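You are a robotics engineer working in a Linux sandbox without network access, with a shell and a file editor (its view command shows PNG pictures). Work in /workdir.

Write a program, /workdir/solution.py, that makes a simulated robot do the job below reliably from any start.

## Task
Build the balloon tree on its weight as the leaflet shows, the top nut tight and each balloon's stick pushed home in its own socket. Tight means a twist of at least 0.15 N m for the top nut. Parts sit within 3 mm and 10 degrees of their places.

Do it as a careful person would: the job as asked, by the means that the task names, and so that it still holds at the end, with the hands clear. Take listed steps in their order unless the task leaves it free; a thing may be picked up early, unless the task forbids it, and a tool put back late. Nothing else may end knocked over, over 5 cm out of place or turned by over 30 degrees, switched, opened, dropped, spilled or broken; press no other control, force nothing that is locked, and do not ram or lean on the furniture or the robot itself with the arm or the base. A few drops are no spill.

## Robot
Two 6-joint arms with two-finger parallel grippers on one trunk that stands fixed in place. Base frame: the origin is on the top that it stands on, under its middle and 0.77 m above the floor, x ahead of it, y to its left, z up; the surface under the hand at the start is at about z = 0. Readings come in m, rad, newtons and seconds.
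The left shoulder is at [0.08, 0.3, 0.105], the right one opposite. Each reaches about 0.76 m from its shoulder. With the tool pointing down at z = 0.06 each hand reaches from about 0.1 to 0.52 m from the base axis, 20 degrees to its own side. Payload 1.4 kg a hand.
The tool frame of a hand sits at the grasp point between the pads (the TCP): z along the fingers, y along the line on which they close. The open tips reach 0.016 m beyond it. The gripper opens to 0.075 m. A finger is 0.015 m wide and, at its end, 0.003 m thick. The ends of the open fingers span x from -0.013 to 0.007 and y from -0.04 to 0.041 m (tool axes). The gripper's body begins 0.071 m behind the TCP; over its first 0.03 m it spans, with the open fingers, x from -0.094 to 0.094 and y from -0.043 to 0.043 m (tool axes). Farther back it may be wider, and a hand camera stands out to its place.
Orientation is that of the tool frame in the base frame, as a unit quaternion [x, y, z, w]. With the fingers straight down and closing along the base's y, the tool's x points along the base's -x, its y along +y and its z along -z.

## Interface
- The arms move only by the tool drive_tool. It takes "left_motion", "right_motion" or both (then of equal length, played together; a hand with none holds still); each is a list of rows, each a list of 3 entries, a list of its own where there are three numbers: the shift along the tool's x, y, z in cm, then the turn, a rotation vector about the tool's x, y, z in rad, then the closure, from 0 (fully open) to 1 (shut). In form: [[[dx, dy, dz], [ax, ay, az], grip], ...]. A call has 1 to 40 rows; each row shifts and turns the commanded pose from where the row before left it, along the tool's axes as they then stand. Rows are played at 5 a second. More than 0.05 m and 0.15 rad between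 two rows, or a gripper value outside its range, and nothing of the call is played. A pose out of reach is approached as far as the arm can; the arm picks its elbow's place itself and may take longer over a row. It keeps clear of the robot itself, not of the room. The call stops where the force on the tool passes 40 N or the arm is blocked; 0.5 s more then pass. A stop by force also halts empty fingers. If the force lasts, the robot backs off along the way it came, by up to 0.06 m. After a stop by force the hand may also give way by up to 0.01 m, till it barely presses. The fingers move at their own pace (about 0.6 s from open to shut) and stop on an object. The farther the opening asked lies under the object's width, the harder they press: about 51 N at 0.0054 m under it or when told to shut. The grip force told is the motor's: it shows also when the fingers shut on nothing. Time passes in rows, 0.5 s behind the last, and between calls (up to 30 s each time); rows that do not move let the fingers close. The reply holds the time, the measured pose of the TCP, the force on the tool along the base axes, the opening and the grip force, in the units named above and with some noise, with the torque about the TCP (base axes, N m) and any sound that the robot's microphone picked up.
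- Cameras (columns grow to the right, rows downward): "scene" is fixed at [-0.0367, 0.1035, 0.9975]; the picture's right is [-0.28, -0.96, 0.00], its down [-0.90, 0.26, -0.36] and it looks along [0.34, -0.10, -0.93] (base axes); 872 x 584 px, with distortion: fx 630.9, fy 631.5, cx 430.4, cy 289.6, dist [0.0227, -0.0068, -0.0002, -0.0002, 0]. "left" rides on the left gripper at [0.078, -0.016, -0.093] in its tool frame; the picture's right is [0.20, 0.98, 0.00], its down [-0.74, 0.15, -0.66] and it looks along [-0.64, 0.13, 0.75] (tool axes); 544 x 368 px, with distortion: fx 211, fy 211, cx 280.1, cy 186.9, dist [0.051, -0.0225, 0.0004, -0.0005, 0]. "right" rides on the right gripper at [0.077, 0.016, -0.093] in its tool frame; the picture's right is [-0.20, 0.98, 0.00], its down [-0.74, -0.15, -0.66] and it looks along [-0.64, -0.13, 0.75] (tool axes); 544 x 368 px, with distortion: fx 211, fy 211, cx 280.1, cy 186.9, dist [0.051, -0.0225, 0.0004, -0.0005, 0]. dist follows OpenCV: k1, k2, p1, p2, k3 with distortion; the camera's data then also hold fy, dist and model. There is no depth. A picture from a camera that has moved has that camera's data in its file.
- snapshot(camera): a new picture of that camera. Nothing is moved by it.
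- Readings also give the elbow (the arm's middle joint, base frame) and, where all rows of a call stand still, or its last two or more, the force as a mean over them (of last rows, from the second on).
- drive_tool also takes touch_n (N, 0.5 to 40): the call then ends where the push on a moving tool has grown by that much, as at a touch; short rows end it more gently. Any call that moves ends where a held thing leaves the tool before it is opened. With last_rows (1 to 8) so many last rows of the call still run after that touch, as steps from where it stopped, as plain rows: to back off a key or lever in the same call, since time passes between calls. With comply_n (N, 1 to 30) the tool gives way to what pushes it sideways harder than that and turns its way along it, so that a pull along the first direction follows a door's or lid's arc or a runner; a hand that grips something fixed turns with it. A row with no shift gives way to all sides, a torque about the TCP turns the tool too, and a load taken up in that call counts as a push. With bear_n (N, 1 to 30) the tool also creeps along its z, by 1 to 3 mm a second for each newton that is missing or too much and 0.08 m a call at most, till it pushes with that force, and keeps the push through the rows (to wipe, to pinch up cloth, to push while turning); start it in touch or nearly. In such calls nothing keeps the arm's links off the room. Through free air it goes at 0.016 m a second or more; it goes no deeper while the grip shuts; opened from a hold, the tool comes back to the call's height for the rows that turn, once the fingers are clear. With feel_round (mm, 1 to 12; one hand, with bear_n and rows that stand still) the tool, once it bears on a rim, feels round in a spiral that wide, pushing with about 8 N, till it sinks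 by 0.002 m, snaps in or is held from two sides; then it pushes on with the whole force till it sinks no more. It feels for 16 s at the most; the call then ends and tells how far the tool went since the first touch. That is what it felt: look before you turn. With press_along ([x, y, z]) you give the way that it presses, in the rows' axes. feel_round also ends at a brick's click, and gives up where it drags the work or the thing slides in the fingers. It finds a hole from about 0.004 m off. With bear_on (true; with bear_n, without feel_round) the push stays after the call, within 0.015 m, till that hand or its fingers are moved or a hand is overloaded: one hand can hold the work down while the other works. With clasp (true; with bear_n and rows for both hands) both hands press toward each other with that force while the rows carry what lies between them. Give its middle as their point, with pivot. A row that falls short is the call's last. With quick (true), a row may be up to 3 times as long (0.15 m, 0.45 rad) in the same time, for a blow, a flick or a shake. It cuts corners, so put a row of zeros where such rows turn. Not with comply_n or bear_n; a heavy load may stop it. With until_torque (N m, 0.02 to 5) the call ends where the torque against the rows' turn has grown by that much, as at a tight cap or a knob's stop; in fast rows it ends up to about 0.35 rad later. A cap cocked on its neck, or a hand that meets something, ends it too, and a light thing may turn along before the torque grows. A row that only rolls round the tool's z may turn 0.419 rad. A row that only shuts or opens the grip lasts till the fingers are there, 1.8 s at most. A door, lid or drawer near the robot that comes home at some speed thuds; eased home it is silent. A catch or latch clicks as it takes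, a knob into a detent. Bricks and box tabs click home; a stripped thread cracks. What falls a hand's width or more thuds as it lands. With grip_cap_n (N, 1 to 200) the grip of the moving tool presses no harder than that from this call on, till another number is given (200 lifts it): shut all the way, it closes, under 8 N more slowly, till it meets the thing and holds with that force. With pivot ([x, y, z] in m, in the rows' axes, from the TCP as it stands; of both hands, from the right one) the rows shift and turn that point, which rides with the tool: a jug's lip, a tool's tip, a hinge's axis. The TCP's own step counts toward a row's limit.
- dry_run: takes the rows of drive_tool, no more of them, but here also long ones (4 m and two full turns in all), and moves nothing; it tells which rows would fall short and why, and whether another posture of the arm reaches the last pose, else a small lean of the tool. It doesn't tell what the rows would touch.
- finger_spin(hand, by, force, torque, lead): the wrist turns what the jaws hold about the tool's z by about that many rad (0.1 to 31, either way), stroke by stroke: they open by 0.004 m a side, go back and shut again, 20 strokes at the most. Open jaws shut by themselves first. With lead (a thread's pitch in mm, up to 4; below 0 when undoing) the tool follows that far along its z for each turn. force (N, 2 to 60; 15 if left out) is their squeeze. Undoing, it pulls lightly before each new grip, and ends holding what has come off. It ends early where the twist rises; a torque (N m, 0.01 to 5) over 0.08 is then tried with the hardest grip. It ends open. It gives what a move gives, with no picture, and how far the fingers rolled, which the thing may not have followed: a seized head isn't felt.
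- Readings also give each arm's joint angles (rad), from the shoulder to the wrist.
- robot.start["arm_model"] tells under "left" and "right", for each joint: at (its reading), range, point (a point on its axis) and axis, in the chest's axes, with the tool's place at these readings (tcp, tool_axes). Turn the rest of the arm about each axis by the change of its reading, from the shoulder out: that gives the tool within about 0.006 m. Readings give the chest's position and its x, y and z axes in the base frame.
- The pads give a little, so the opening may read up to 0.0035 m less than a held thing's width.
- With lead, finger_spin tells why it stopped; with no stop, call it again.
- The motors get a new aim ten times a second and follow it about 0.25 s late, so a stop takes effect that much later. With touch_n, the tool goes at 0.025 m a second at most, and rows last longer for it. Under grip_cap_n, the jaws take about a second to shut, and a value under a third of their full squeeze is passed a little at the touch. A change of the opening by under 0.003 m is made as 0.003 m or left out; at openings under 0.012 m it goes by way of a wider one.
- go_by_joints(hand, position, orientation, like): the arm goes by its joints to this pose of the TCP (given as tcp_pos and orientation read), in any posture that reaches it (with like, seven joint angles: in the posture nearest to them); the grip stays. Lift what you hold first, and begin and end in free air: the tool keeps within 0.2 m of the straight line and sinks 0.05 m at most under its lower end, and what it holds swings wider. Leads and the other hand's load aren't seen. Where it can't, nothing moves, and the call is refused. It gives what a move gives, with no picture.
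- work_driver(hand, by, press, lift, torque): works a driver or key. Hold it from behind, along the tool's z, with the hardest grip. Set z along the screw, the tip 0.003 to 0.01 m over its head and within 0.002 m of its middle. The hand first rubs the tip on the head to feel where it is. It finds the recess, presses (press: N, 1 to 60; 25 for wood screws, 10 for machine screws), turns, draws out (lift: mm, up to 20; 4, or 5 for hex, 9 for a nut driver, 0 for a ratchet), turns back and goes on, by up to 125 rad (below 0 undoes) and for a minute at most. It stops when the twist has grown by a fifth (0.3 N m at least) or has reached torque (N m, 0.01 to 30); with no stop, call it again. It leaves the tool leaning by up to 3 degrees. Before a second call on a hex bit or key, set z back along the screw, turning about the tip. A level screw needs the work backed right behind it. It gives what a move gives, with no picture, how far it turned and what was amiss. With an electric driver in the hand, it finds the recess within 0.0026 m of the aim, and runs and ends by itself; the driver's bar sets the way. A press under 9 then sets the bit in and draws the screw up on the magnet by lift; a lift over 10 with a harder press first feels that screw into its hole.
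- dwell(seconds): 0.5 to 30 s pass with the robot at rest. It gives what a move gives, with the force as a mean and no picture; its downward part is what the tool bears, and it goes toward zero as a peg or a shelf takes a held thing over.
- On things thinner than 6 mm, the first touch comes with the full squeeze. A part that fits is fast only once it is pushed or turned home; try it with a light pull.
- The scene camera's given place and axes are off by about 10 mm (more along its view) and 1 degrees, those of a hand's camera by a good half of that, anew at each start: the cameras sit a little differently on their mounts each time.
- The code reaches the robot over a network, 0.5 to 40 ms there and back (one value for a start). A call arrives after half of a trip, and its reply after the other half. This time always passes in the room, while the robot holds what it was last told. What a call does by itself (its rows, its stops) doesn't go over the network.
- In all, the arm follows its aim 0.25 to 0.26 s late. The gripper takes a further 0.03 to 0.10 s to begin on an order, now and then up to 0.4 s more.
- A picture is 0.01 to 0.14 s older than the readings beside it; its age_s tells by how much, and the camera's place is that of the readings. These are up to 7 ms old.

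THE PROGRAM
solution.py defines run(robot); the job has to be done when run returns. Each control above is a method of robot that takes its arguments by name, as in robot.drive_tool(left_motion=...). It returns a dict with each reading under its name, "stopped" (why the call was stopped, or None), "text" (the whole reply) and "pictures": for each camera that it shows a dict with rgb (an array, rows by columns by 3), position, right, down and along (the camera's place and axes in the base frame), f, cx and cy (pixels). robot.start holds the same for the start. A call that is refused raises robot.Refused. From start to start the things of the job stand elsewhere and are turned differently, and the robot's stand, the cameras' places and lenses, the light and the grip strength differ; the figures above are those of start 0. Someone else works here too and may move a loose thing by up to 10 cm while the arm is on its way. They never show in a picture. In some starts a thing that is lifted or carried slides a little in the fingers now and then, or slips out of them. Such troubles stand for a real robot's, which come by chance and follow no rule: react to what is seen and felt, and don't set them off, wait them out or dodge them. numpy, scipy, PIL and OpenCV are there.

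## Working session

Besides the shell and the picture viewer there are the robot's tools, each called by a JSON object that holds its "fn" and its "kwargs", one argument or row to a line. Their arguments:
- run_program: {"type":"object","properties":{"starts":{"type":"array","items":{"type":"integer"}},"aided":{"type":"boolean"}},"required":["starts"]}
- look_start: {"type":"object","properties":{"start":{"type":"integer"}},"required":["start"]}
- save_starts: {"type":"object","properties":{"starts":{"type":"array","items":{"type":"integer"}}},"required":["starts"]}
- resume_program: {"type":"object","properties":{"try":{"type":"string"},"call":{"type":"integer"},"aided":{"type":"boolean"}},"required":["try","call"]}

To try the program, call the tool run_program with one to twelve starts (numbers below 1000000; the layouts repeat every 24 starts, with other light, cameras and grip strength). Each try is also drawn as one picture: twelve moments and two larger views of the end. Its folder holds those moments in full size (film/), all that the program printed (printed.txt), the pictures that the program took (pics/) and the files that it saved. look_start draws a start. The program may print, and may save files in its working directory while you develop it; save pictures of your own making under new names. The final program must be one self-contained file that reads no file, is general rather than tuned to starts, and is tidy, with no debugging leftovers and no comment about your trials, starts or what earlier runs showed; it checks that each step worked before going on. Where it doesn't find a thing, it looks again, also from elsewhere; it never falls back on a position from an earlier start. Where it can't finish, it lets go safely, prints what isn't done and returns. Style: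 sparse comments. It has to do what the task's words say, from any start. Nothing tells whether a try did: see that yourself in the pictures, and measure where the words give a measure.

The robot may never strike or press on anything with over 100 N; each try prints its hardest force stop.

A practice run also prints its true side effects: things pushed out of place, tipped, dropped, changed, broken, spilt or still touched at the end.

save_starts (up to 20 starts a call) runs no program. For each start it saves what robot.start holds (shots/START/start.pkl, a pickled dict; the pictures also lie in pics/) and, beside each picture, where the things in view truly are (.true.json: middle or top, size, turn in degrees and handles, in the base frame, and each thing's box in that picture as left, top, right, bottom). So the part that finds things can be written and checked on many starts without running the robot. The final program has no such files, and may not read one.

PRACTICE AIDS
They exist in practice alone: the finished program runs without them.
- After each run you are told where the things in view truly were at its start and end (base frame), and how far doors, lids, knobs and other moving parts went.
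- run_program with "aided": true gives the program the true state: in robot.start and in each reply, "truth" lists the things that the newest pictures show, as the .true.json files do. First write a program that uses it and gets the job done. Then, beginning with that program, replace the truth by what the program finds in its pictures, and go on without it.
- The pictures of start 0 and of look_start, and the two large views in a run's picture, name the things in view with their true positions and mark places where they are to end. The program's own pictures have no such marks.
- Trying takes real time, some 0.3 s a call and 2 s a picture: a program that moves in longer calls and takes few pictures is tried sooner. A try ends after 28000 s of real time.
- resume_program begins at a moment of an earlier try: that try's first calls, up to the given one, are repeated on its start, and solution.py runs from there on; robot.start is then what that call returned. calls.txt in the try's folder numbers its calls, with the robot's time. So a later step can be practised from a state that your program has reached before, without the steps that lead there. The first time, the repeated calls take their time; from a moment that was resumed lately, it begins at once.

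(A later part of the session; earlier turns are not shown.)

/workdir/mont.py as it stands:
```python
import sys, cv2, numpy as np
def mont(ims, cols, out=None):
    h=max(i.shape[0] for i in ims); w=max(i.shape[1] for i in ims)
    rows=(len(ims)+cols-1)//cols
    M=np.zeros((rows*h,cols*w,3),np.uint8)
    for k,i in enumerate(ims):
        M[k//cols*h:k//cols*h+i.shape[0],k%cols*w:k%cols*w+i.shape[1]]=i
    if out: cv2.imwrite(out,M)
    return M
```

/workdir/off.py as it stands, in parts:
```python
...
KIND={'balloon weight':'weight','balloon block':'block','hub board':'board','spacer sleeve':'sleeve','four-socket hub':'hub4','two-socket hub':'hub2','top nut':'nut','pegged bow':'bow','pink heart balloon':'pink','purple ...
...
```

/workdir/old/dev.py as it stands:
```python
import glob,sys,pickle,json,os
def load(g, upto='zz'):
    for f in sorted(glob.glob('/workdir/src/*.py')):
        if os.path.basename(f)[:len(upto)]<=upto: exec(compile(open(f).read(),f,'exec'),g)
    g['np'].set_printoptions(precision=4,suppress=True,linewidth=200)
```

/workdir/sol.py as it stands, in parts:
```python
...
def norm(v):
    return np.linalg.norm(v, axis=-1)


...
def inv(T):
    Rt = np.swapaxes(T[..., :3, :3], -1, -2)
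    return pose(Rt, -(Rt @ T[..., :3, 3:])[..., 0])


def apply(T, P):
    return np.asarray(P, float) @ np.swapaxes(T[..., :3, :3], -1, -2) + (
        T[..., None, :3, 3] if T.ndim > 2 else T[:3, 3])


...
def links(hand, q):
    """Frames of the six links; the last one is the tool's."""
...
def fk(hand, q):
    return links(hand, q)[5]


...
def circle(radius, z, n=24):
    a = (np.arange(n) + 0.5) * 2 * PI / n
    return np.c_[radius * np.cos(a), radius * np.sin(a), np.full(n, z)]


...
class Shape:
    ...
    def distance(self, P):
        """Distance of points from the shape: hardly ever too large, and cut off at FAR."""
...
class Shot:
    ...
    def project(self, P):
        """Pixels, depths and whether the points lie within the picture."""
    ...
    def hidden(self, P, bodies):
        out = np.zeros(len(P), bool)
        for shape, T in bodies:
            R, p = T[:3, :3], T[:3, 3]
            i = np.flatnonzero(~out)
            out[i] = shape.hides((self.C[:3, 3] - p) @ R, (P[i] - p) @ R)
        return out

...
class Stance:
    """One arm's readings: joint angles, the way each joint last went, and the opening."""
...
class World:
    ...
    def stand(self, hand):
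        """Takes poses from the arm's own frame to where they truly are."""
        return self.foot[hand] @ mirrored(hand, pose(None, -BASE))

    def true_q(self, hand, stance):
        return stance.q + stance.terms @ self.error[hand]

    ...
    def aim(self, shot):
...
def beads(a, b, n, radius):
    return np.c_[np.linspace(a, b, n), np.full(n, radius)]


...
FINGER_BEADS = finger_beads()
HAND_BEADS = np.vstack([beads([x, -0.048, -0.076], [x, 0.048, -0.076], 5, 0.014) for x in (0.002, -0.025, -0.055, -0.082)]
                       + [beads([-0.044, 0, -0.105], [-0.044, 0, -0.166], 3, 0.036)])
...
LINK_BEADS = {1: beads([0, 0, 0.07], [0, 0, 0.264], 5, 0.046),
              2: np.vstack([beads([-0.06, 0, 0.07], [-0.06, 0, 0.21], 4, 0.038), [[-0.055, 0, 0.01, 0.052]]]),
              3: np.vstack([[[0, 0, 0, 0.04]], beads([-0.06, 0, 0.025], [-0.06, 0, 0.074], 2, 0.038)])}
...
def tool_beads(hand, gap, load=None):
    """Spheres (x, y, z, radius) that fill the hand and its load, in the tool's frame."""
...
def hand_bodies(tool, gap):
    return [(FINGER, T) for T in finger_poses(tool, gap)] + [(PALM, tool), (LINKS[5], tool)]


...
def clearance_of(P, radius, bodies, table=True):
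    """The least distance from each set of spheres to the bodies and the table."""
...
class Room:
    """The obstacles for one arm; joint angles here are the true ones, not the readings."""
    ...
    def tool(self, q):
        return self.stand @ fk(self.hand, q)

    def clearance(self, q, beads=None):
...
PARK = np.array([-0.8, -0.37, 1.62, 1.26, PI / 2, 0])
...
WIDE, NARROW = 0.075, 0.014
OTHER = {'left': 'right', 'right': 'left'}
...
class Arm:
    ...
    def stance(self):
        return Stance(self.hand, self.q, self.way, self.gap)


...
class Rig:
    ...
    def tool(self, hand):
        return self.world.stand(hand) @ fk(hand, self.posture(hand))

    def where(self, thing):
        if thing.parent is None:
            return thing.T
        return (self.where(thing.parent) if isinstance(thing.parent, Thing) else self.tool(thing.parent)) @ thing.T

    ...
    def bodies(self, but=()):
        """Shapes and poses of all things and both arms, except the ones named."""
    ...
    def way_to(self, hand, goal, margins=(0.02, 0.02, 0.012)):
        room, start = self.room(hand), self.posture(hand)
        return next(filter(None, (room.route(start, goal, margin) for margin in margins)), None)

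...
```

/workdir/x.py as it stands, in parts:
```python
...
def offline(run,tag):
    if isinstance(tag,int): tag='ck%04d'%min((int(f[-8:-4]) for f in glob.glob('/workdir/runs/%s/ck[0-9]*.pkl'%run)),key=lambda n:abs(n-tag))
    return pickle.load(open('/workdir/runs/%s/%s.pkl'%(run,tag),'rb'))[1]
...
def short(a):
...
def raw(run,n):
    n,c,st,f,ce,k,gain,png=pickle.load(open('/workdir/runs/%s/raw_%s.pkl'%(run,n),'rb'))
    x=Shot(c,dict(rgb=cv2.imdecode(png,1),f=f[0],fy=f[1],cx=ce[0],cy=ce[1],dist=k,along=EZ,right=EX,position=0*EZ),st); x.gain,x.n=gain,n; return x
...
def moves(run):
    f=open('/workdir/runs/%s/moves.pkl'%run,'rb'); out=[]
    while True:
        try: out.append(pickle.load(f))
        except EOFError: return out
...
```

```bash
cd /workdir && cat src/g_room.py
```

```text
# ---------------------------------------------------------------- keeping clear of things

def beads(a, b, n, radius):
    return np.c_[np.linspace(a, b, n), np.full(n, radius)]


def finger_beads():
    cuts = [(0.016, -0.005, 0.003), (0.011, -0.009, 0.003), (0.006, -0.013, 0.0037), (0, -0.018, 0.0045), (-0.006, -0.023, 0.006),
            (-0.013, -0.028, 0.008), (-0.021, -0.033, 0.0105), (-0.03, -0.04, 0.014), (-0.04, -0.047, 0.019), (-0.05, -0.058, 0.022)]
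    out = []
    for z, back, thick in cuts:
        r = min(thick, 0.008) / 2
        out.append(beads([0.007 - r, r, min(z, 0.016 - r)], [back + 0.002, r, min(z, 0.016 - r)], 2 + int(-back / 0.014), r))
        if thick > 0.01:
            out.append([[0.007 - r, thick - r, z, r], [back / 2, thick * 0.7 - r, z, r]])
    return np.vstack(out)


FINGER_BEADS = finger_beads()
HAND_BEADS = np.vstack([beads([x, -0.048, -0.076], [x, 0.048, -0.076], 5, 0.014) for x in (0.002, -0.025, -0.055, -0.082)]
                       + [beads([-0.044, 0, -0.105], [-0.044, 0, -0.166], 3, 0.036)])
CAMERA_BEADS = np.vstack([beads([0.01, 0.005, -0.125], [0.062, 0.014, -0.108], 4, 0.011), [[0.084, 0.017, -0.101, 0.019]]])
LINK_BEADS = {1: beads([0, 0, 0.07], [0, 0, 0.264], 5, 0.046),
              2: np.vstack([beads([-0.06, 0, 0.07], [-0.06, 0, 0.21], 4, 0.038), [[-0.055, 0, 0.01, 0.052]]]),
              3: np.vstack([[[0, 0, 0, 0.04]], beads([-0.06, 0, 0.025], [-0.06, 0, 0.074], 2, 0.038)])}
FIXTURES = [(limb(drum(0.055, 0, 0.055, 0.09, 8) + [0.03, 0, 0], drum(0.03, 0, 0.03, 0.7, 8) + [0.01, 0, 0]), np.eye(4)),
            (limb(brick((-0.1, 0.7), (-0.95, -0.63), (0, 0.4))), np.eye(4)),
            (limb(brick((0.72, 1), (-1, 1), (0, 1))), np.eye(4))] + [
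            (limb(brick((0.02, 0.1), (y - 0.102, y + 0.102), (0, 0.02))), np.eye(4)) for y in (-0.3, 0.3)]
OTHER_FOOT = {hand: (limb(drum(0.085, 0, 0.085, 0.16, 12)), pose(None, [BASE[0], y, 0])) for hand, y in (('left', -0.3), ('right', 0.3))}


def shape_beads(shape):
    if not hasattr(shape, 'beads'):
        P = np.array(spread_out(np.vstack([shape.corners, shape.P]), 70))
        shape.beads = np.c_[P, np.zeros(len(P))]
    return shape.beads


def tool_beads(hand, gap, load=None):
    """Spheres (x, y, z, radius) that fill the hand and its load, in the tool's frame."""
    finger = FINGER_BEADS + [0, gap / 2, 0, 0]
    parts = [finger, finger * [1, -1, 1, 1], HAND_BEADS, CAMERA_BEADS * [1, -1 if hand == 'left' else 1, 1, 1]]
    if load is not None:
        shape, T = load
        parts.append(np.c_[apply(T, shape_beads(shape)[:, :3]), shape_beads(shape)[:, 3]])
    return np.vstack(parts)


def hand_bodies(tool, gap):
    return [(FINGER, T) for T in finger_poses(tool, gap)] + [(PALM, tool), (LINKS[5], tool)]


def arm_bodies(frames, gap):
    return hand_bodies(frames[5], gap) + list(zip(LINKS[:5], frames))


def clearance_of(P, radius, bodies, table=True):
    """The least distance from each set of spheres to the bodies and the table."""
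    flat = P.reshape(-1, 3)
    d = np.minimum(flat[:, 2], FAR) if table else np.full(len(flat), FAR)
    low, high = flat.min(0), flat.max(0)
    for shape, T in bodies:
        corners = apply(T, shape.corners)
        a, b = corners.min(0) - FAR, corners.max(0) + FAR
        if (a < high).all() and (b > low).all():
            i = np.flatnonzero((flat[:, 1] > a[1]) & (flat[:, 1] < b[1]) & (flat[:, 0] > a[0]) & (flat[:, 0] < b[0]) & (flat[:, 2] < b[2]))
            d[i] = np.minimum(d[i], shape.distance((flat[i] - T[:3, 3]) @ T[:3, :3]))
    return np.minimum((np.where(d < FAR - 1e-6, d, 1).reshape(P.shape[:-1]) - radius).min(-1), 0.06)


def posture_margin(q):
    """How far (rad, roughly) joint readings are from the joints' ends and from folding the arm onto itself."""
    reach = 0.02 + UPPER * np.sin(q[..., 1]) + (ry(q[..., 1] + q[..., 2]) @ FOREARM)[..., 0] + WRIST * np.sin(q[..., 1:4].sum(-1))
    ends = np.minimum(q - Q_LOW, Q_HIGH - q).min(-1)
    return np.min([ends, 4 * (reach - 0.095), 2.85 - q[..., 2], q[..., 2] - 0.5, 1.35 - np.abs(q[..., 4] - PI / 2)], 0)


class Room:
    """The obstacles for one arm; joint angles here are the true ones, not the readings."""

    def __init__(self, hand, world, bodies, gap, load=None, shunned=()):
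        self.hand, self.stand, self.bodies = hand, world.stand(hand), bodies + FIXTURES + [OTHER_FOOT[hand]]
        self.offset, self.beads, self.shunned = world.error[hand][:6], tool_beads(hand, gap, load), shunned

    def mishaps(self, T):
        """How often something has gone wrong near each of these tool poses."""
        return sum((norm(T[..., :3, 3] - bad[:3, 3]) < 0.02) & (np.sum(T[..., :3, :3] * bad[:3, :3], (-1, -2)) > 2.9) for bad in self.shunned)

    def margin(self, q):
        return posture_margin(q - self.offset)

    def solve(self, T):
        q, within = ik(self.hand, inv(self.stand) @ T)
        return q, np.where(within, self.margin(q), -1)

    def tool(self, q):
        return self.stand @ fk(self.hand, q)

    def clearance(self, q, beads=None):
        q, beads = np.atleast_2d(q), self.beads if beads is None else beads
        if not len(q):
            return np.zeros(0)
        frames = [self.stand @ F for F in links(self.hand, q)]
        hand = apply(frames[5], beads[:, :3])
        P = np.concatenate([hand] + [apply(frames[k], b[:, :3]) for k, b in LINK_BEADS.items()], 1)
        radius = np.concatenate([beads[:, 3]] + [b[:, 3] + 0.004 for b in LINK_BEADS.values()])
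        own = clearance_of((hand - frames[1][:, None, :3, 3]) @ frames[1][:, :3, :3], beads[:, 3], [(LINKS[1], np.eye(4))], False)
        base = (norm(hand[..., :2] - frames[0][:, None, :2, 3]) - beads[:, 3]).min(1) - 0.06
        return np.min([clearance_of(P, radius, self.bodies), own - 0.01, base], 0)

    def apart(self, q, other, other_q):
        """The least distance between this arm's links and any part of another arm."""
        frames = other.stand @ links(other.hand, other_q)
        P = np.vstack([apply(frames[5], other.beads[:, :3])] + [apply(frames[k], b[:, :3]) for k, b in LINK_BEADS.items()])
        radius = np.concatenate([other.beads[:, 3]] + [b[:, 3] for b in LINK_BEADS.values()])
        return clearance_of(P, radius, list(zip(LINKS[:5], self.stand @ links(self.hand, q))), False)

    def passable(self, a, b, ends, margin):
        """Whether the straight way in joint space is free; near the ends of the trip it may be as tight as they are."""
        q = np.linspace(a, b, int(np.abs(b - a).max() / 0.04) + 2)
        need = np.full(len(q), margin)
        room = np.full(len(q), 0.06)
        for end, clear in ends:
            away = np.abs(q - end).max(1)
            need = np.minimum(need, clear - 0.002 + 0.04 * away)
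            room = np.minimum(room, self.margin(end) - 0.02 + 0.3 * away)
        if (self.margin(q) < room).any():
            return False
        return all((self.clearance(q[k]) >= need[k]).all() for k in (slice(2, None, 5), slice(None)))

    def step_out(self, q):
        """A posture near q in which the arm is freer."""
        n, T = 40, self.tool(q)
        size = RNG.uniform(0.3, 1.6)
        turns = Rotation.from_rotvec(RNG.normal(size=(n, 3)) * 0.09 * size).as_matrix()
        shifts = (RNG.normal(size=(n, 3)) * 0.014 + RNG.random((n, 1)) * 0.04 * EZ - RNG.random((n, 1)) * 0.03 * T[:3, 2]) * size
        near = np.vstack([self.solve(pose(None, shifts) @ T @ pose(turns))[0], q + RNG.normal(size=(n // 2, 6)) * 0.1 * size])
        worth = np.minimum(self.clearance(near), 0.15 * self.margin(near) + 0.01) + 0.1 * self.tool(near)[:, 2, 3]
        return near[np.argmax(worth)]

    def route(self, start, goal, margin=0.02, tries=200):
        """Waypoints from start to goal (two trees grown toward each other), or None."""
        ends = list(zip((start, goal), self.clearance([start, goal])))

        def free(a, b):
            return self.passable(a, b, ends, margin)

        if free(start, goal):
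            return [start, goal]
        trees = [[[start]], [[goal]]]
        for k in range(tries):
            mine, other = trees[k % 2], trees[1 - k % 2]
            if k < 16 or k % 6 < 2:
                path = mine[-1 if k < 16 else RNG.integers(len(mine))]
                aim = self.step_out(path[-1])
            else:
                aim = start + RNG.random(6) * (goal - start) + RNG.normal(size=6) * [0.3, 0.3, 0.4, 0.4, 0.4, 0.5] - [0, 0.15, 0.15, 0, 0, 0]
                if k % 6 < 4:
                    aim[1:4] = RNG.uniform([-0.7, 0.7, 0.3], [0, 1.5, 1.4])
                path = min(mine, key=lambda p: norm(p[-1] - aim))
                aim = path[-1] + (aim - path[-1]) * min(1, RNG.uniform(0.3, 1) / norm(aim - path[-1]))
            if not free(path[-1], aim):
                continue
            mine.append(path + [aim])
            for back in sorted(other, key=lambda p: norm(p[-1] - aim))[:2]:
                if free(aim, back[-1]):
                    way = (mine[-1] + back[::-1])[::-1 if k % 2 else 1]
                    short = [0]
                    while short[-1] < len(way) - 1:
                        short.append(next(j for j in range(len(way) - 1, short[-1], -1) if j == short[-1] + 1 or free(way[short[-1]], way[j])))
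                    return [way[j] for j in short]
        return None
```

View /workdir/v/a.png

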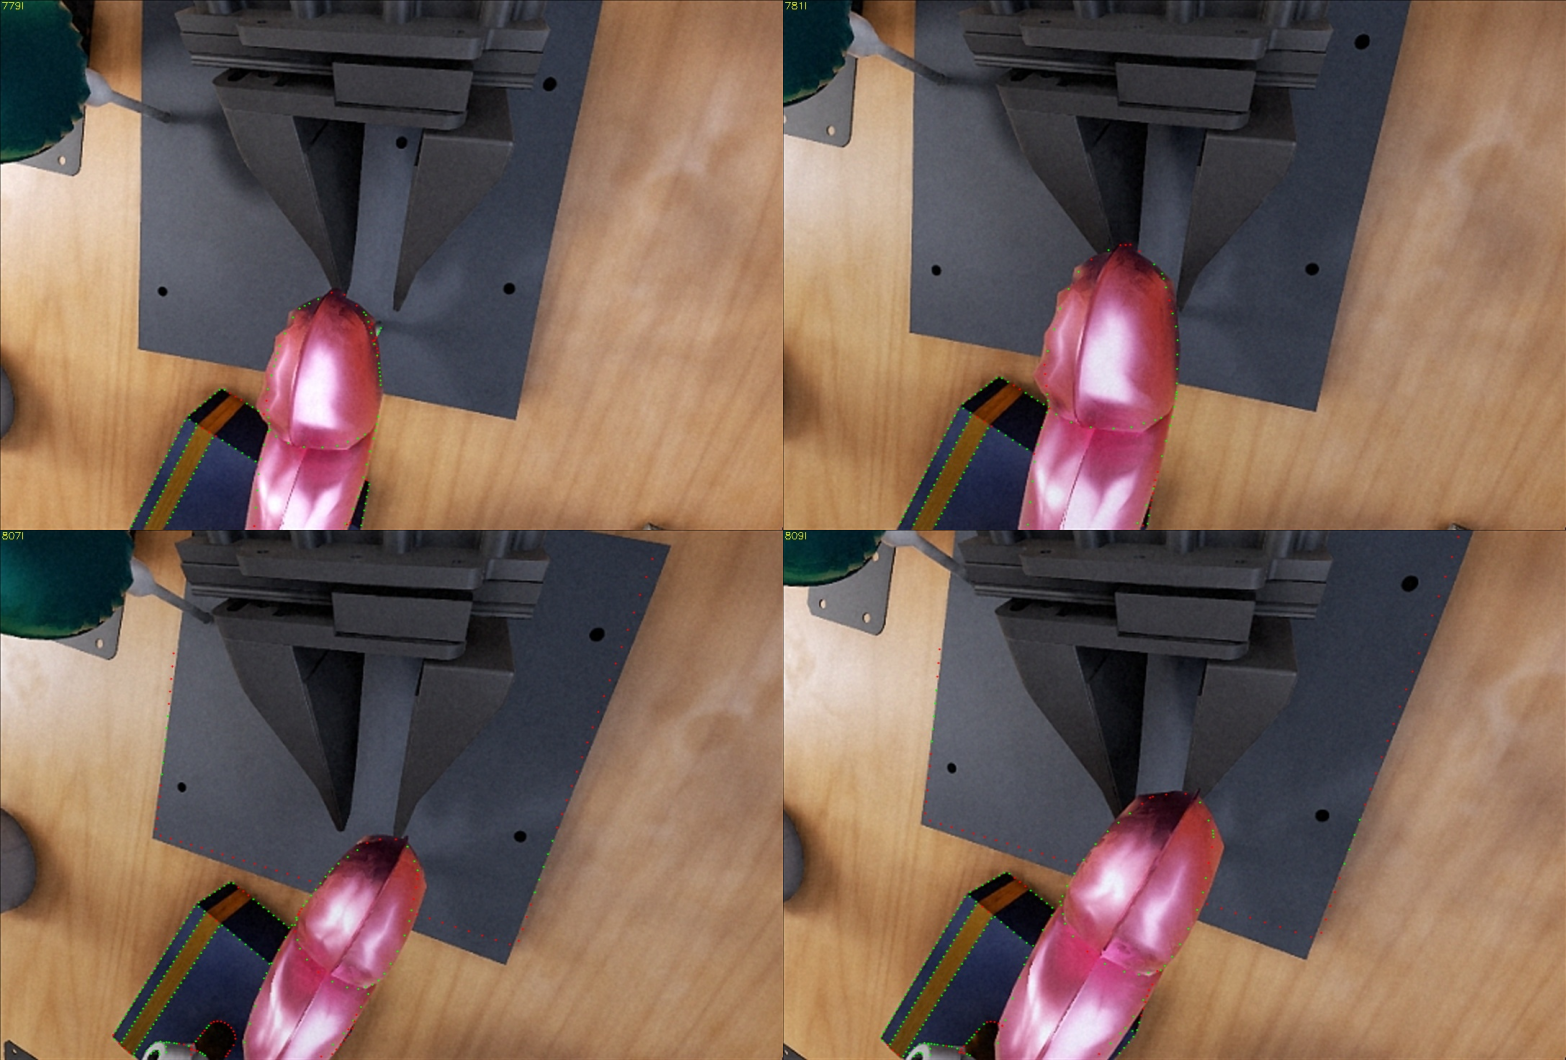

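```bash
cd /workdir && export OMP_NUM_THREADS=1 OPENBLAS_NUM_THREADS=1; cat > t90.py <<'EOF'
from x import *
np.set_printoptions(precision=3,suppress=True,linewidth=220)
run,ck,n=sys.argv[1],int(sys.argv[2]),int(sys.argv[3])
job=offline(run,ck); m=[m for m in moves(run) if m['n']==n][0]; h=m['h']
for mm in moves(run):
    if mm['n']<n: job.arms[mm['h']].q=mm['q']; job.arms[mm['h']].gap=mm['gap']
room=job.room(h,gap=m['gap']); names=[t.kind for t in job.world.things if t.parent!=h]
def near(q):
    q=job.world.true_q(h,Stance(h,q,np.zeros(6),0)); fr=[room.stand@F for F in links(h,q)]
    groups={'fing':apply(fr[5],room.beads[:2*len(FINGER_BEADS),:3]),'hand':apply(fr[5],room.beads[2*len(FINGER_BEADS):,:3]),**{'L%d'%k:apply(fr[k],b[:,:3]) for k,b in LINK_BEADS.items()}}
    rad={'fing':room.beads[:2*len(FINGER_BEADS),3],'hand':room.beads[2*len(FINGER_BEADS):,3],**{'L%d'%k:b[:,3] for k,b in LINK_BEADS.items()}}
    out=[]
    for g,P in groups.items():
        out.append((P[:,2].min()-rad[g][P[:,2].argmin()],g+'-table'))
        for i,b in enumerate(room.bodies): out.append((float(clearance_of(P,rad[g],[b],False)),'%s-%s'%(g,names[i] if i<len(names) else 'b%d'%(i-len(names)))))
    return '%s clr %.1f | '%((fr[5][:3,3]*1e3).round(),room.clearance(q)[0]*1e3)+' '.join('%s %.1f'%(k,d*1e3) for d,k in sorted(out)[:4])
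print('start',m['q0'],near(m['q0']))
for a in m['aims'][::int(sys.argv[4]) if len(sys.argv)>4 else 1]: print(a,near(a))
print('end',m['q'],near(m['q']))
EOF
python t90.py 040_start10 775 782; echo; python t90.py 040_start10 926 927 2; echo; python t90.py 040_start14 904 905; echo; python t90.py 040_start0 511 517;  python t90.py 040_start0 511 520
```

```text
start [-0.133  0.185  2.255  0.817  0.726  1.509] [323. 186.  69.] clr 7.1 | fing-pink 7.1 hand-block 19.7 hand-pink 22.7 fing-block 31.8
[-0.104  0.208  2.286  0.753  0.723  1.558] [320. 177.  58.] clr 3.6 | fing-pink 3.6 hand-block 9.1 hand-pink 18.0 fing-block 20.5
[-0.08   0.214  2.301  0.701  0.732  1.593] [322. 172.  52.] clr 2.4 | fing-pink 2.4 hand-block 3.9 fing-block 14.7 hand-pink 15.2
[-0.057  0.222  2.315  0.648  0.75   1.628] [323. 167.  44.] clr -1.7 | hand-block -1.7 fing-pink 2.9 fing-block 7.8 hand-pink 13.0
end [-0.077  0.198  2.295  0.702  0.728  1.62 ] [325. 171.  58.] clr 5.7 | fing-pink 5.7 hand-block 9.3 hand-pink 11.0 fing-block 20.4

start [ 0.364 -0.017  1.588  0.491  0.888  1.686] [405. -22. 340.] clr 7.1 | hand-b0 7.1 hand-b1 13.9 hand-b2 32.3 fing-b1 37.8
[ 0.346 -0.045  1.556  0.463  0.867  1.662] [402. -28. 368.] clr 7.8 | hand-b0 7.8 hand-b1 28.8 hand-b2 37.7 fing-b1 52.5
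[ 0.322 -0.083  1.501  0.426  0.855  1.633] [396. -39. 410.] clr 47.0 | hand-b0 47.0 hand-b2 53.7 L1-b0 60.0 L1-b1 60.0
[ 0.304 -0.112  1.459  0.399  0.846  1.611] [388. -47. 441.] clr 50.0 | L1-b0 60.0 L1-b1 60.0 L1-b10 60.0 L1-b11 60.0
[ 0.332 -0.125  1.52   0.34   0.835  1.596] [381. -37. 431.] clr 48.5 | hand-b2 48.5 L1-b0 60.0 L1-b1 60.0 L1-b10 60.0
[ 0.374 -0.178  1.627  0.104  0.791  1.536] [358. -25. 444.] clr 50.0 | hand-b2 50.4 L1-b0 60.0 L1-b1 60.0 L1-b10 60.0
[ 0.416 -0.231  1.734 -0.13   0.745  1.475] [329. -16. 453.] clr 50.0 | hand-b2 54.9 L1-b0 60.0 L1-b1 60.0 L1-b10 60.0
[ 0.458 -0.284  1.841 -0.365  0.698  1.415] [296. -12. 458.] clr 42.3 | hand-b7 42.3 hand-b2 55.3 L1-b0 60.0 L1-b1 60.0
[ 0.5   -0.337  1.947 -0.599  0.651  1.354] [261. -11. 459.] clr 50.0 | hand-b7 57.9 L1-b0 60.0 L1-b1 60.0 L1-b10 60.0
[ 0.51  -0.35   1.974 -0.657  0.639  1.339] [252. -12. 459.] clr 50.0 | L1-b0 60.0 L1-b1 60.0 L1-b10 60.0 L1-b11 60.0
[ 0.475 -0.292  2.048 -0.619  0.633  1.411] [284.  -7. 411.] clr 19.2 | hand-b2 19.2 hand-b7 19.6 hand-b0 38.5 L1-b0 60.0
[ 0.452 -0.248  2.147 -0.615  0.625  1.466] [303.  -6. 361.] clr -11.4 | hand-b2 -11.4 hand-b0 3.5 hand-b3 7.2 hand-b7 13.4
[ 0.43  -0.204  2.246 -0.61   0.618  1.52 ] [316.  -9. 311.] clr -22.5 | hand-b3 -22.5 hand-b2 -12.4 hand-b0 -6.6 hand-b1 -3.9
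[ 0.424 -0.193  2.271 -0.609  0.616  1.534] [318. -10. 298.] clr -12.8 | hand-b3 -12.8 hand-b2 -12.2 hand-b1 -5.5 hand-b0 1.0
end [ 0.441 -0.237  2.223 -0.714  0.635  1.559] [306.  -9. 346.] clr -13.3 | hand-b2 -13.3 hand-b3 -5.3 hand-b0 -0.6 hand-b1 11.9

start [ 0.351  0.3    2.359 -0.895  0.768 -1.627] [474.  51. 131.] clr 6.2 | hand-b0 6.2 hand-b1 7.4 hand-purple 28.0 hand-b2 29.3
[ 0.328  0.24   2.384 -0.856  0.734 -1.676] [467.  59. 143.] clr -1.6 | hand-b0 -1.6 hand-b1 4.5 hand-purple 18.9 hand-b2 24.1
[ 0.306  0.161  2.399 -0.82   0.692 -1.741] [459.  66. 168.] clr -4.8 | hand-b0 -4.8 hand-b1 -1.3 hand-b2 13.6 hand-purple 20.8
[ 0.284  0.083  2.415 -0.784  0.65  -1.805] [449.  73. 191.] clr -5.6 | hand-b0 -5.6 hand-b2 3.7 hand-b1 5.2 hand-b3 20.7
[ 0.262  0.004  2.431 -0.748  0.608 -1.869] [437.  80. 214.] clr -7.1 | hand-b0 -7.1 hand-b2 -5.6 hand-b3 11.4 hand-b1 19.0
[ 0.251 -0.035  2.439 -0.73   0.587 -1.902] [430.  84. 225.] clr -8.7 | hand-b2 -8.7 hand-b0 -6.5 hand-b3 8.3 hand-b1 26.4
[ 0.251 -0.035  2.439 -0.73   0.587 -1.902] [430.  84. 225.] clr -8.7 | hand-b2 -8.7 hand-b0 -6.5 hand-b3 8.3 hand-b1 26.4
end [ 0.271  0.019  2.435 -0.651  0.681 -1.89 ] [444.  85. 185.] clr -3.2 | hand-b0 -3.2 hand-b1 11.5 hand-pink 17.7 hand-b2 19.3

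start [ 1.663 -0.351  2.528  1.12   2.183 -1.389] [170. 157.  83.] clr 8.6 | fing-purple 9.8 L3-b9 12.6 hand-b9 34.9 fing-block 45.9
[ 1.628 -0.346  2.569  1.061  2.207 -1.438] [178. 159.  76.] clr 4.1 | fing-purple 4.1 L3-b9 14.8 hand-b9 37.9 fing-block 38.6
[ 1.599 -0.338  2.594  1.012  2.212 -1.474] [182. 160.  69.] clr 3.0 | fing-purple 3.0 L3-b9 15.6 fing-block 32.0 hand-purple 34.8
[ 1.57  -0.335  2.618  0.961  2.216 -1.511] [187. 160.  63.] clr 3.4 | fing-purple 3.4 L3-b9 19.0 fing-block 26.2 hand-purple 29.2
end [ 1.616 -0.348  2.572  1.051  2.192 -1.452] [178. 159.  73.] clr 3.9 | fing-purple 3.9 L3-b9 15.0 fing-block 35.7 hand-b9 37.8
start [ 1.616 -0.348  2.572  1.051  2.192 -1.452] [178. 159.  73.] clr 3.9 | fing-purple 3.9 L3-b9 15.0 fing-block 35.7 hand-b9 37.8
[ 1.585 -0.336  2.608  0.995  2.214 -1.497] [185. 162.  66.] clr 1.7 | fing-purple 1.7 L3-b9 16.8 fing-block 28.6 hand-purple 31.7
[ 1.559 -0.333  2.628  0.95   2.216 -1.528] [189. 162.  61.] clr 2.3 | fing-purple 2.3 L3-b9 21.4 fing-block 23.6 hand-purple 27.1
[ 1.534 -0.329  2.648  0.903  2.218 -1.56 ] [193. 162.  56.] clr 2.8 | fing-purple 2.8 fing-block 18.5 hand-purple 22.8 L3-b9 24.2
[ 1.508 -0.324  2.668  0.855  2.219 -1.592] [196. 162.  51.] clr 3.2 | fing-purple 3.2 fing-block 13.5 hand-purple 17.7 L3-b9 20.6
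[ 1.483 -0.317  2.687  0.805  2.22  -1.624] [200. 162.  45.] clr 3.2 | fing-purple 3.2 fing-block 8.4 hand-purple 14.3 L3-b9 17.0
end [ 1.614 -0.347  2.572  1.05   2.192 -1.454] [178. 159.  73.] clr 3.8 | fing-purple 3.8 L3-b9 14.9 fing-block 35.7 hand-b9 37.9
```

```bash
cd /workdir && export OMP_NUM_THREADS=1 OPENBLAS_NUM_THREADS=1; cat > t91.py <<'EOF'
from x import *
np.set_printoptions(precision=3,suppress=True,linewidth=220)
for run,ck,n in (('040_start10',926,927),('040_start14',904,905)):
    job=offline(run,ck); m=[m for m in moves(run) if m['n']==n][0]; h=m['h']; other=OTHER[h]
    print(m['by'])
    room=Room(h,job.world,[],WIDE); q=job.world.true_q(h,Stance(h,m['aims'][-1],np.zeros(6),0))
    alone=room.clearance(q); room.bodies+=job.bodies((h,None,*(t for t in job.world.things if t.parent!=other)))
    print(alone,room.clearance(q),len(room.bodies),job.way_to(other,PARK) is not None)
run='040_start10'; job=offline(run,775); m=[m for m in moves(run) if m['n']==784][0]
job.arms['left'].q=m['q']; job.arms['left'].gap=m['gap']; T=job.tool('left'); print(T)
B=tool_beads('left',m['gap']); P=apply(T,B[:,:3])
for t in job.world.things:
    W=job.where(t); d=t.shape.distance(apply(inv(W),P))-B[:,3]; k=d.argmin()
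    if d[k]<.05: print(t.kind,short(W),'%.1f'%(d[k]*1e3),(B[k]*1e3).round(),(P[k]*1e3).round())
print([(KIND.get(t['name']),t['centre'],t.get('yaw')) for t in [mm for mm in moves(run) if mm['n']==778][0]['truth']])
EOF
python t91.py
```

```text
['follow', 'travel', 'reach', 'hand_over', 'advance', 'build']
[0.05] [0.05] 15 True
['follow', 'travel', 'reach', 'hand_over', 'advance', 'build']
[0.05] [0.05] 15 True
[[ 0.057 -0.994  0.096  0.325]
 [-0.632 -0.11  -0.767  0.167]
 [ 0.773 -0.017 -0.635  0.061]
 [ 0.     0.     0.     1.   ]]
block [287 226   0] 8.7 [-82.  48. -76.  14.] [266. 271.  45.]
board [ 325 -213    0] 39.0 [ -44.    0. -105.   36.] [313. 275.  93.]
weight [267 -14   0] 39.0 [ -44.    0. -105.   36.] [313. 275.  93.]
leaflet [ 601 -154    0] 39.0 [ -44.    0. -105.   36.] [313. 275.  93.]
purple [288 -22 107] 39.0 [ -44.    0. -105.   36.] [313. 275.  93.]
purple [246  -7 106] 39.0 [ -44.    0. -105.   36.] [313. 275.  93.]
teal [284  -6  69] 39.0 [ -44.    0. -105.   36.] [313. 275.  93.]
teal [178 251   4] 39.0 [ -44.    0. -105.   36.] [313. 275.  93.]
pink [331 158   5] 2.6 [  5. -13.   0.   2.] [339. 165.  65.]
pink [276 -31  69] 39.0 [ -44.    0. -105.   36.] [313. 275.  93.]
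star [267 -14 132] 39.0 [ -44.    0. -105.   36.] [313. 275.  93.]
bow [253 -61  35] 39.0 [ -44.    0. -105.   36.] [313. 275.  93.]
sleeve [267 -14  88] 39.0 [ -44.    0. -105.   36.] [313. 275.  93.]
sleeve [267 -15  47] 39.0 [ -44.    0. -105.   36.] [313. 275.  93.]
hub4 [267 -14  58] 39.0 [ -44.    0. -105.   36.] [313. 275.  93.]
hub2 [267 -14  99] 39.0 [ -44.    0. -105.   36.] [313. 275.  93.]
nut [266 -14 134] 39.0 [ -44.    0. -105.   36.] [313. 275.  93.]Traceback (most recent call last):
  File "/workdir/t91.py", line 15, in <module>
    print([(KIND.get(t['name']),t['centre'],t.get('yaw')) for t in [mm for mm in moves(run) if mm['n']==778][0]['truth']])
                                                                   ~~~~~~~~~~~~~~~~~~~~~~~~~~~~~~~~~~~~~~~~~~~~^^^^^^^^^
TypeError: 'NoneType' object is not iterable
```

```bash
cd /workdir && export OMP_NUM_THREADS=1 OPENBLAS_NUM_THREADS=1; cat > t92.py <<'EOF'
from x import *
np.set_printoptions(precision=3,suppress=True,linewidth=220)
out=[]
for run in sorted(os.path.basename(d) for p in sys.argv[1:] for d in glob.glob('runs/%s_start*'%p)):
    cks=sorted(int(f[-8:-4]) for f in glob.glob('runs/%s/ck[0-9]*.pkl'%run)); last=None; M=moves(run)
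    for i,m in enumerate(M):
        if m['by'][0]!='set_gap' or 'grip' not in m['by'][:3] or M[i-1]['gap']<m['gap']: continue
        m=M[i-1]; ck=max(c for c in cks if c<=m['n'])
        if ck!=last: job,last=offline(run,ck),ck
        h=m['h']; job.arms[h].q=m['q']; T=job.tool(h); P=apply(T,HAND_BEADS[:,:3]); r=HAND_BEADS[:,3]
        B=[(t.shape,t.T) for t in (job.block,job.board)]
        d=np.array([clearance_of(p[None],x,B) for p,x in zip(P,r)]); k=d.argmin()
        out.append((d[k],run,m['n'],h,(HAND_BEADS[k,:3]*1e3).round(),T[2,:3].round(2),m['F'].round(),((m['aims'][-1]-m['q'])*1e3).round()))
for o in sorted(out,key=lambda o:o[0])[:14]: print('%.1f'%(o[0]*1e3),*o[1:])
print(len(out))
EOF
python t92.py 039 040; grep -n "def taking" -B2 -A14 src/i_plan.py; grep -n "def ease_of" -A45 src/i_plan.py
```

```text
8.0 039_start16 759 left [-82. -48. -76.] [ 0.85  0.02 -0.52] [1. 4. 2.] [ 14.  12.   9. -19.  29.   8.]
8.2 039_start13 1061 left [-82.  48. -76.] [ 0.76 -0.01 -0.65] [-3.  5. 10.] [ 21.  33.   9. -40. -10. -38.]
8.4 039_start12 313 right [-82.   0. -76.] [ 0.68  0.08 -0.73] [ 2. -1. -1.] [ -0.  -6.   8.  -2. -20. -19.]
8.4 040_start6 863 left [-82.  48. -76.] [ 0.76 -0.01 -0.65] [-6.  4. 10.] [ 25.  35.   9. -47.  14. -27.]
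8.7 040_start10 784 left [-82.  48. -76.] [ 0.77 -0.02 -0.63] [-2.  2. 14.] [  4.  43.  10. -43. -15. -47.]
9.2 040_start10 812 left [-82.  48. -76.] [ 0.8 -0.  -0.6] [-5. -3. 11.] [  5.  37.  19.   5.  44. -11.]
9.2 040_start21 312 right [-82.  48. -76.] [ 0.77 -0.01 -0.64] [-3. -1.  7.] [ 12.  24.   5. -12. -10.  -1.]
10.3 040_start0 265 right [-82.  48. -76.] [ 0.68 -0.   -0.73] [-3.  0.  9.] [  7.  54.   8. -33. -29. -21.]
12.9 040_start10 231 right [-82. -48. -76.] [ 0.49  0.   -0.87] [ 4.  3. -1.] [ -4. -19.   8. -16. -20.  -6.]
13.4 040_start13 965 left [  2.  48. -76.] [-0.28 -0.58 -0.76] [1. 3. 2.] [  3.  -6.   8. -46. -29. -21.]
14.4 039_start16 399 right [-82. -48. -76.] [ 0.59  0.07 -0.8 ] [-1. -0.  2.] [  4.  10.   8. -13. -19.   3.]
14.4 040_start0 221 right [-82.  48. -76.] [ 0.62  0.01 -0.78] [-1. -0.  3.] [ -4.  11.   9. -18.  21.  -7.]
14.9 039_start15 221 right [-82.  48. -76.] [ 0.6  -0.01 -0.8 ] [ 3. -3. -0.] [  4.  -9.   6. -28.  -9.   9.]
15.0 040_start10 896 left [-82. -48. -76.] [ 0.73  0.01 -0.68] [ 2.  3. -2.] [  2.  -7.   3.  -8.  -9. -20.]
321
108-
109-
110:def taking(T, G, grasp, graze=0.0):
111-    """The stages of picking a thing up; the fingertips may graze what it lies on."""
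112-    tools = T @ G
113-    return [(shifted(tools, graze * EZ), grasp.opening, 0.0015), (backed(tools, grasp.approach / 2), grasp.opening, 0.004),
114-            (backed(tools, grasp.approach), grasp.opening, 0.006), (shifted(tools, LIFT * EZ), grasp.width, 0.003)]
115-
116-
117-def hand_room(hand, pairs):
118-    """For pairs of grasps, the first by this hand: how near the hands get while either comes or goes."""
119-    room = np.ones(len(pairs))
120-    for mover, order in ((hand, 1), (OTHER[hand], -1)):
121-        for widths in {(a.width, b.width) for a, b in pairs}:
122-            i = [k for k, (a, b) in enumerate(pairs) if (a.width, b.width) == widths and room[k] > 0]
123-            if i:
124-                moving, still = zip(*(pairs[k][::order] for k in i))
84:def ease_of(room, stages, leeway=0.0):
85-    """How comfortable runs of tool poses are, or -1; each stage is (poses, opening, clearance needed)."""
86-    solved = [room.solve(Ts) for Ts, _, _ in stages]
87-    margin = np.min([m for _, m in solved], 0) - 0.1 + 20 * leeway
88-    steady = np.max([np.abs(q - solved[0][0]).max(-1) for q, _ in solved], 0) < 1.1
89-    mishaps = room.mishaps(stages[0][0])
90-    spare = np.where((margin > 0) & steady & (mishaps < 2), 0.008, -1)
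91-    for (q, _), (_, gap, need) in zip(solved, stages):
92-        i = np.flatnonzero(spare > 0)
93-        spare[i] = np.minimum(spare[i], room.clearance(q[i], tool_beads(room.hand, gap)) - need + leeway)
94-    return np.where(spare > 0, (np.sqrt(np.clip(margin, 0, 0.3)) + 4 * np.sqrt(np.abs(spare))) / (1 + 3 * mishaps), -1)
95-
96-
97-def rated(room, poses, candidates, stages, leeway=0.0, skew=0.0):
98-    """For each grasp that works at one of the thing's poses, turned by skew about the pads: (ease, the best such pose)."""
99-    out = {}
100-    for sizes in {(grasp.width, grasp.approach) for grasp in candidates}:
101-        group = [grasp for grasp in candidates if (grasp.width, grasp.approach) == sizes]
102-        pads = (poses[:, None] @ np.array([grasp.spot for grasp in group]))[..., :3, 3]
103-        T = pose(rz(skew), pads - pads @ rz(skew).T) @ poses[:, None]
104-        G = np.tile([grasp.G for grasp in group], (len(poses), 1, 1))
105-        ease = ease_of(room, stages(T.reshape(-1, 4, 4), G, group[0]), leeway).reshape(len(poses), -1)
106-        out.update({g: (e.max() + g.merit, T[e.argmax(), k]) for k, (g, e) in enumerate(zip(group, ease.T)) if e.max() >= 0})
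107-    return out
108-
109-
110-def taking(T, G, grasp, graze=0.0):
111-    """The stages of picking a thing up; the fingertips may graze what it lies on."""
112-    tools = T @ G
113-    return [(shifted(tools, graze * EZ), grasp.opening, 0.0015), (backed(tools, grasp.approach / 2), grasp.opening, 0.004),
114-            (backed(tools, grasp.approach), grasp.opening, 0.006), (shifted(tools, LIFT * EZ), grasp.width, 0.003)]
115-
116-
117-def hand_room(hand, pairs):
118-    """For pairs of grasps, the first by this hand: how near the hands get while either comes or goes."""
119-    room = np.ones(len(pairs))
120-    for mover, order in ((hand, 1), (OTHER[hand], -1)):
121-        for widths in {(a.width, b.width) for a, b in pairs}:
122-            i = [k for k, (a, b) in enumerate(pairs) if (a.width, b.width) == widths and room[k] > 0]
123-            if i:
124-                moving, still = zip(*(pairs[k][::order] for k in i))
125-                T = inv(np.array([g.G for g in still])) @ np.array([g.G for g in moving])
126-                bodies = hand_bodies(np.eye(4), still[0].width)
127-                for gap, back in ((moving[0].width, 0), *((moving[0].opening, back) for back in (0, 0.012, 0.03))):
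128-                    B = tool_beads(mover, gap)
129-                    room[i] = np.minimum(room[i], clearance_of(apply(backed(T, back), B[:, :3]), B[:, 3], bodies, False))
```

```bash
cd /workdir && export OMP_NUM_THREADS=1 OPENBLAS_NUM_THREADS=1; cat > t93.py <<'EOF'
from x import *
from mont import mont
cands=[]
for run in ('040_start10','040_start14','040_start21'):
    cks=sorted(int(f[-8:-4]) for f in glob.glob('runs/%s/ck[0-9]*.pkl'%run)); last=None
    for f in sorted(glob.glob('runs/%s/raw_*[lr].pkl'%run),key=lambda f:int(f.split('raw_')[1][:-5])):
        k=f.split('raw_')[1][:-4]; n=int(k[:-1])
        if n<cks[0]: continue
        ck=min([c for c in cks if c>=n] or cks[-1:])
        if ck!=last: job,last=offline(run,ck),ck
        s=raw(run,k); job.world.aim(s); o=OTHER[s.camera]; st=s.stance[o]
        T=job.world.stand(o)@fk(o,job.world.true_q(o,st)); p=apply(T,[-.075,0,-.06]); v=(s.C[:3,3]-p)@T[:3,:3]
        if s.project(p[None])[2][0] and norm(v)<.3 and not s.hidden(p[None],hand_bodies(s.C@inv(job.world.mount[s.camera]),s.stance[s.camera].gap))[0]: cands.append((abs(v[1])/norm(v)**1.5,run,k,s,T,st.gap,o,v))
ims=[]
for w,run,k,s,T,gap,o,v in sorted(cands,key=lambda c:-c[0])[:6]:
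    print(run,k,v.round(3),gap); z=4; im=cv2.resize((255*(s.rgb/255.)**.55).astype(np.uint8)[...,::-1],None,fx=z,fy=z,interpolation=cv2.INTER_CUBIC)
    B=tool_beads(o,gap); uv,d,_=s.project(apply(T,B[:,:3]))
    for p,dd,b in zip(uv,d,B):
        if dd>.02 and b[2]<-.035 and b[2]>-.09 and b[1]*v[1]>0 and (b[2]>-.07 or abs(b[1])>.04): cv2.circle(im,tuple(((p+.5)*z).astype(int)),int(b[3]*s.f[0]/dd*z),(0,255,0),1)
    c=((s.project(apply(T,[[-.06,0,-.06]]))[0][0])*z).astype(int); im=cv2.copyMakeBorder(im,260,260,260,260,0); ims.append(im[c[1]:c[1]+520,c[0]:c[0]+520])
mont(ims,3,'v/a.png')
EOF
python t93.py
```

```text
040_start21 214l [-0.011  0.134  0.069] 0.0126
040_start14 388l [ 0.078  0.14  -0.001] 0.0128
040_start14 394l [0.079 0.139 0.028] 0.0218
040_start14 986l [-0.015  0.242  0.006] 0.0398
040_start14 1010l [-0.03   0.175  0.083] 0.0308
040_start14 291l [0.004 0.143 0.097] 0.0126
```

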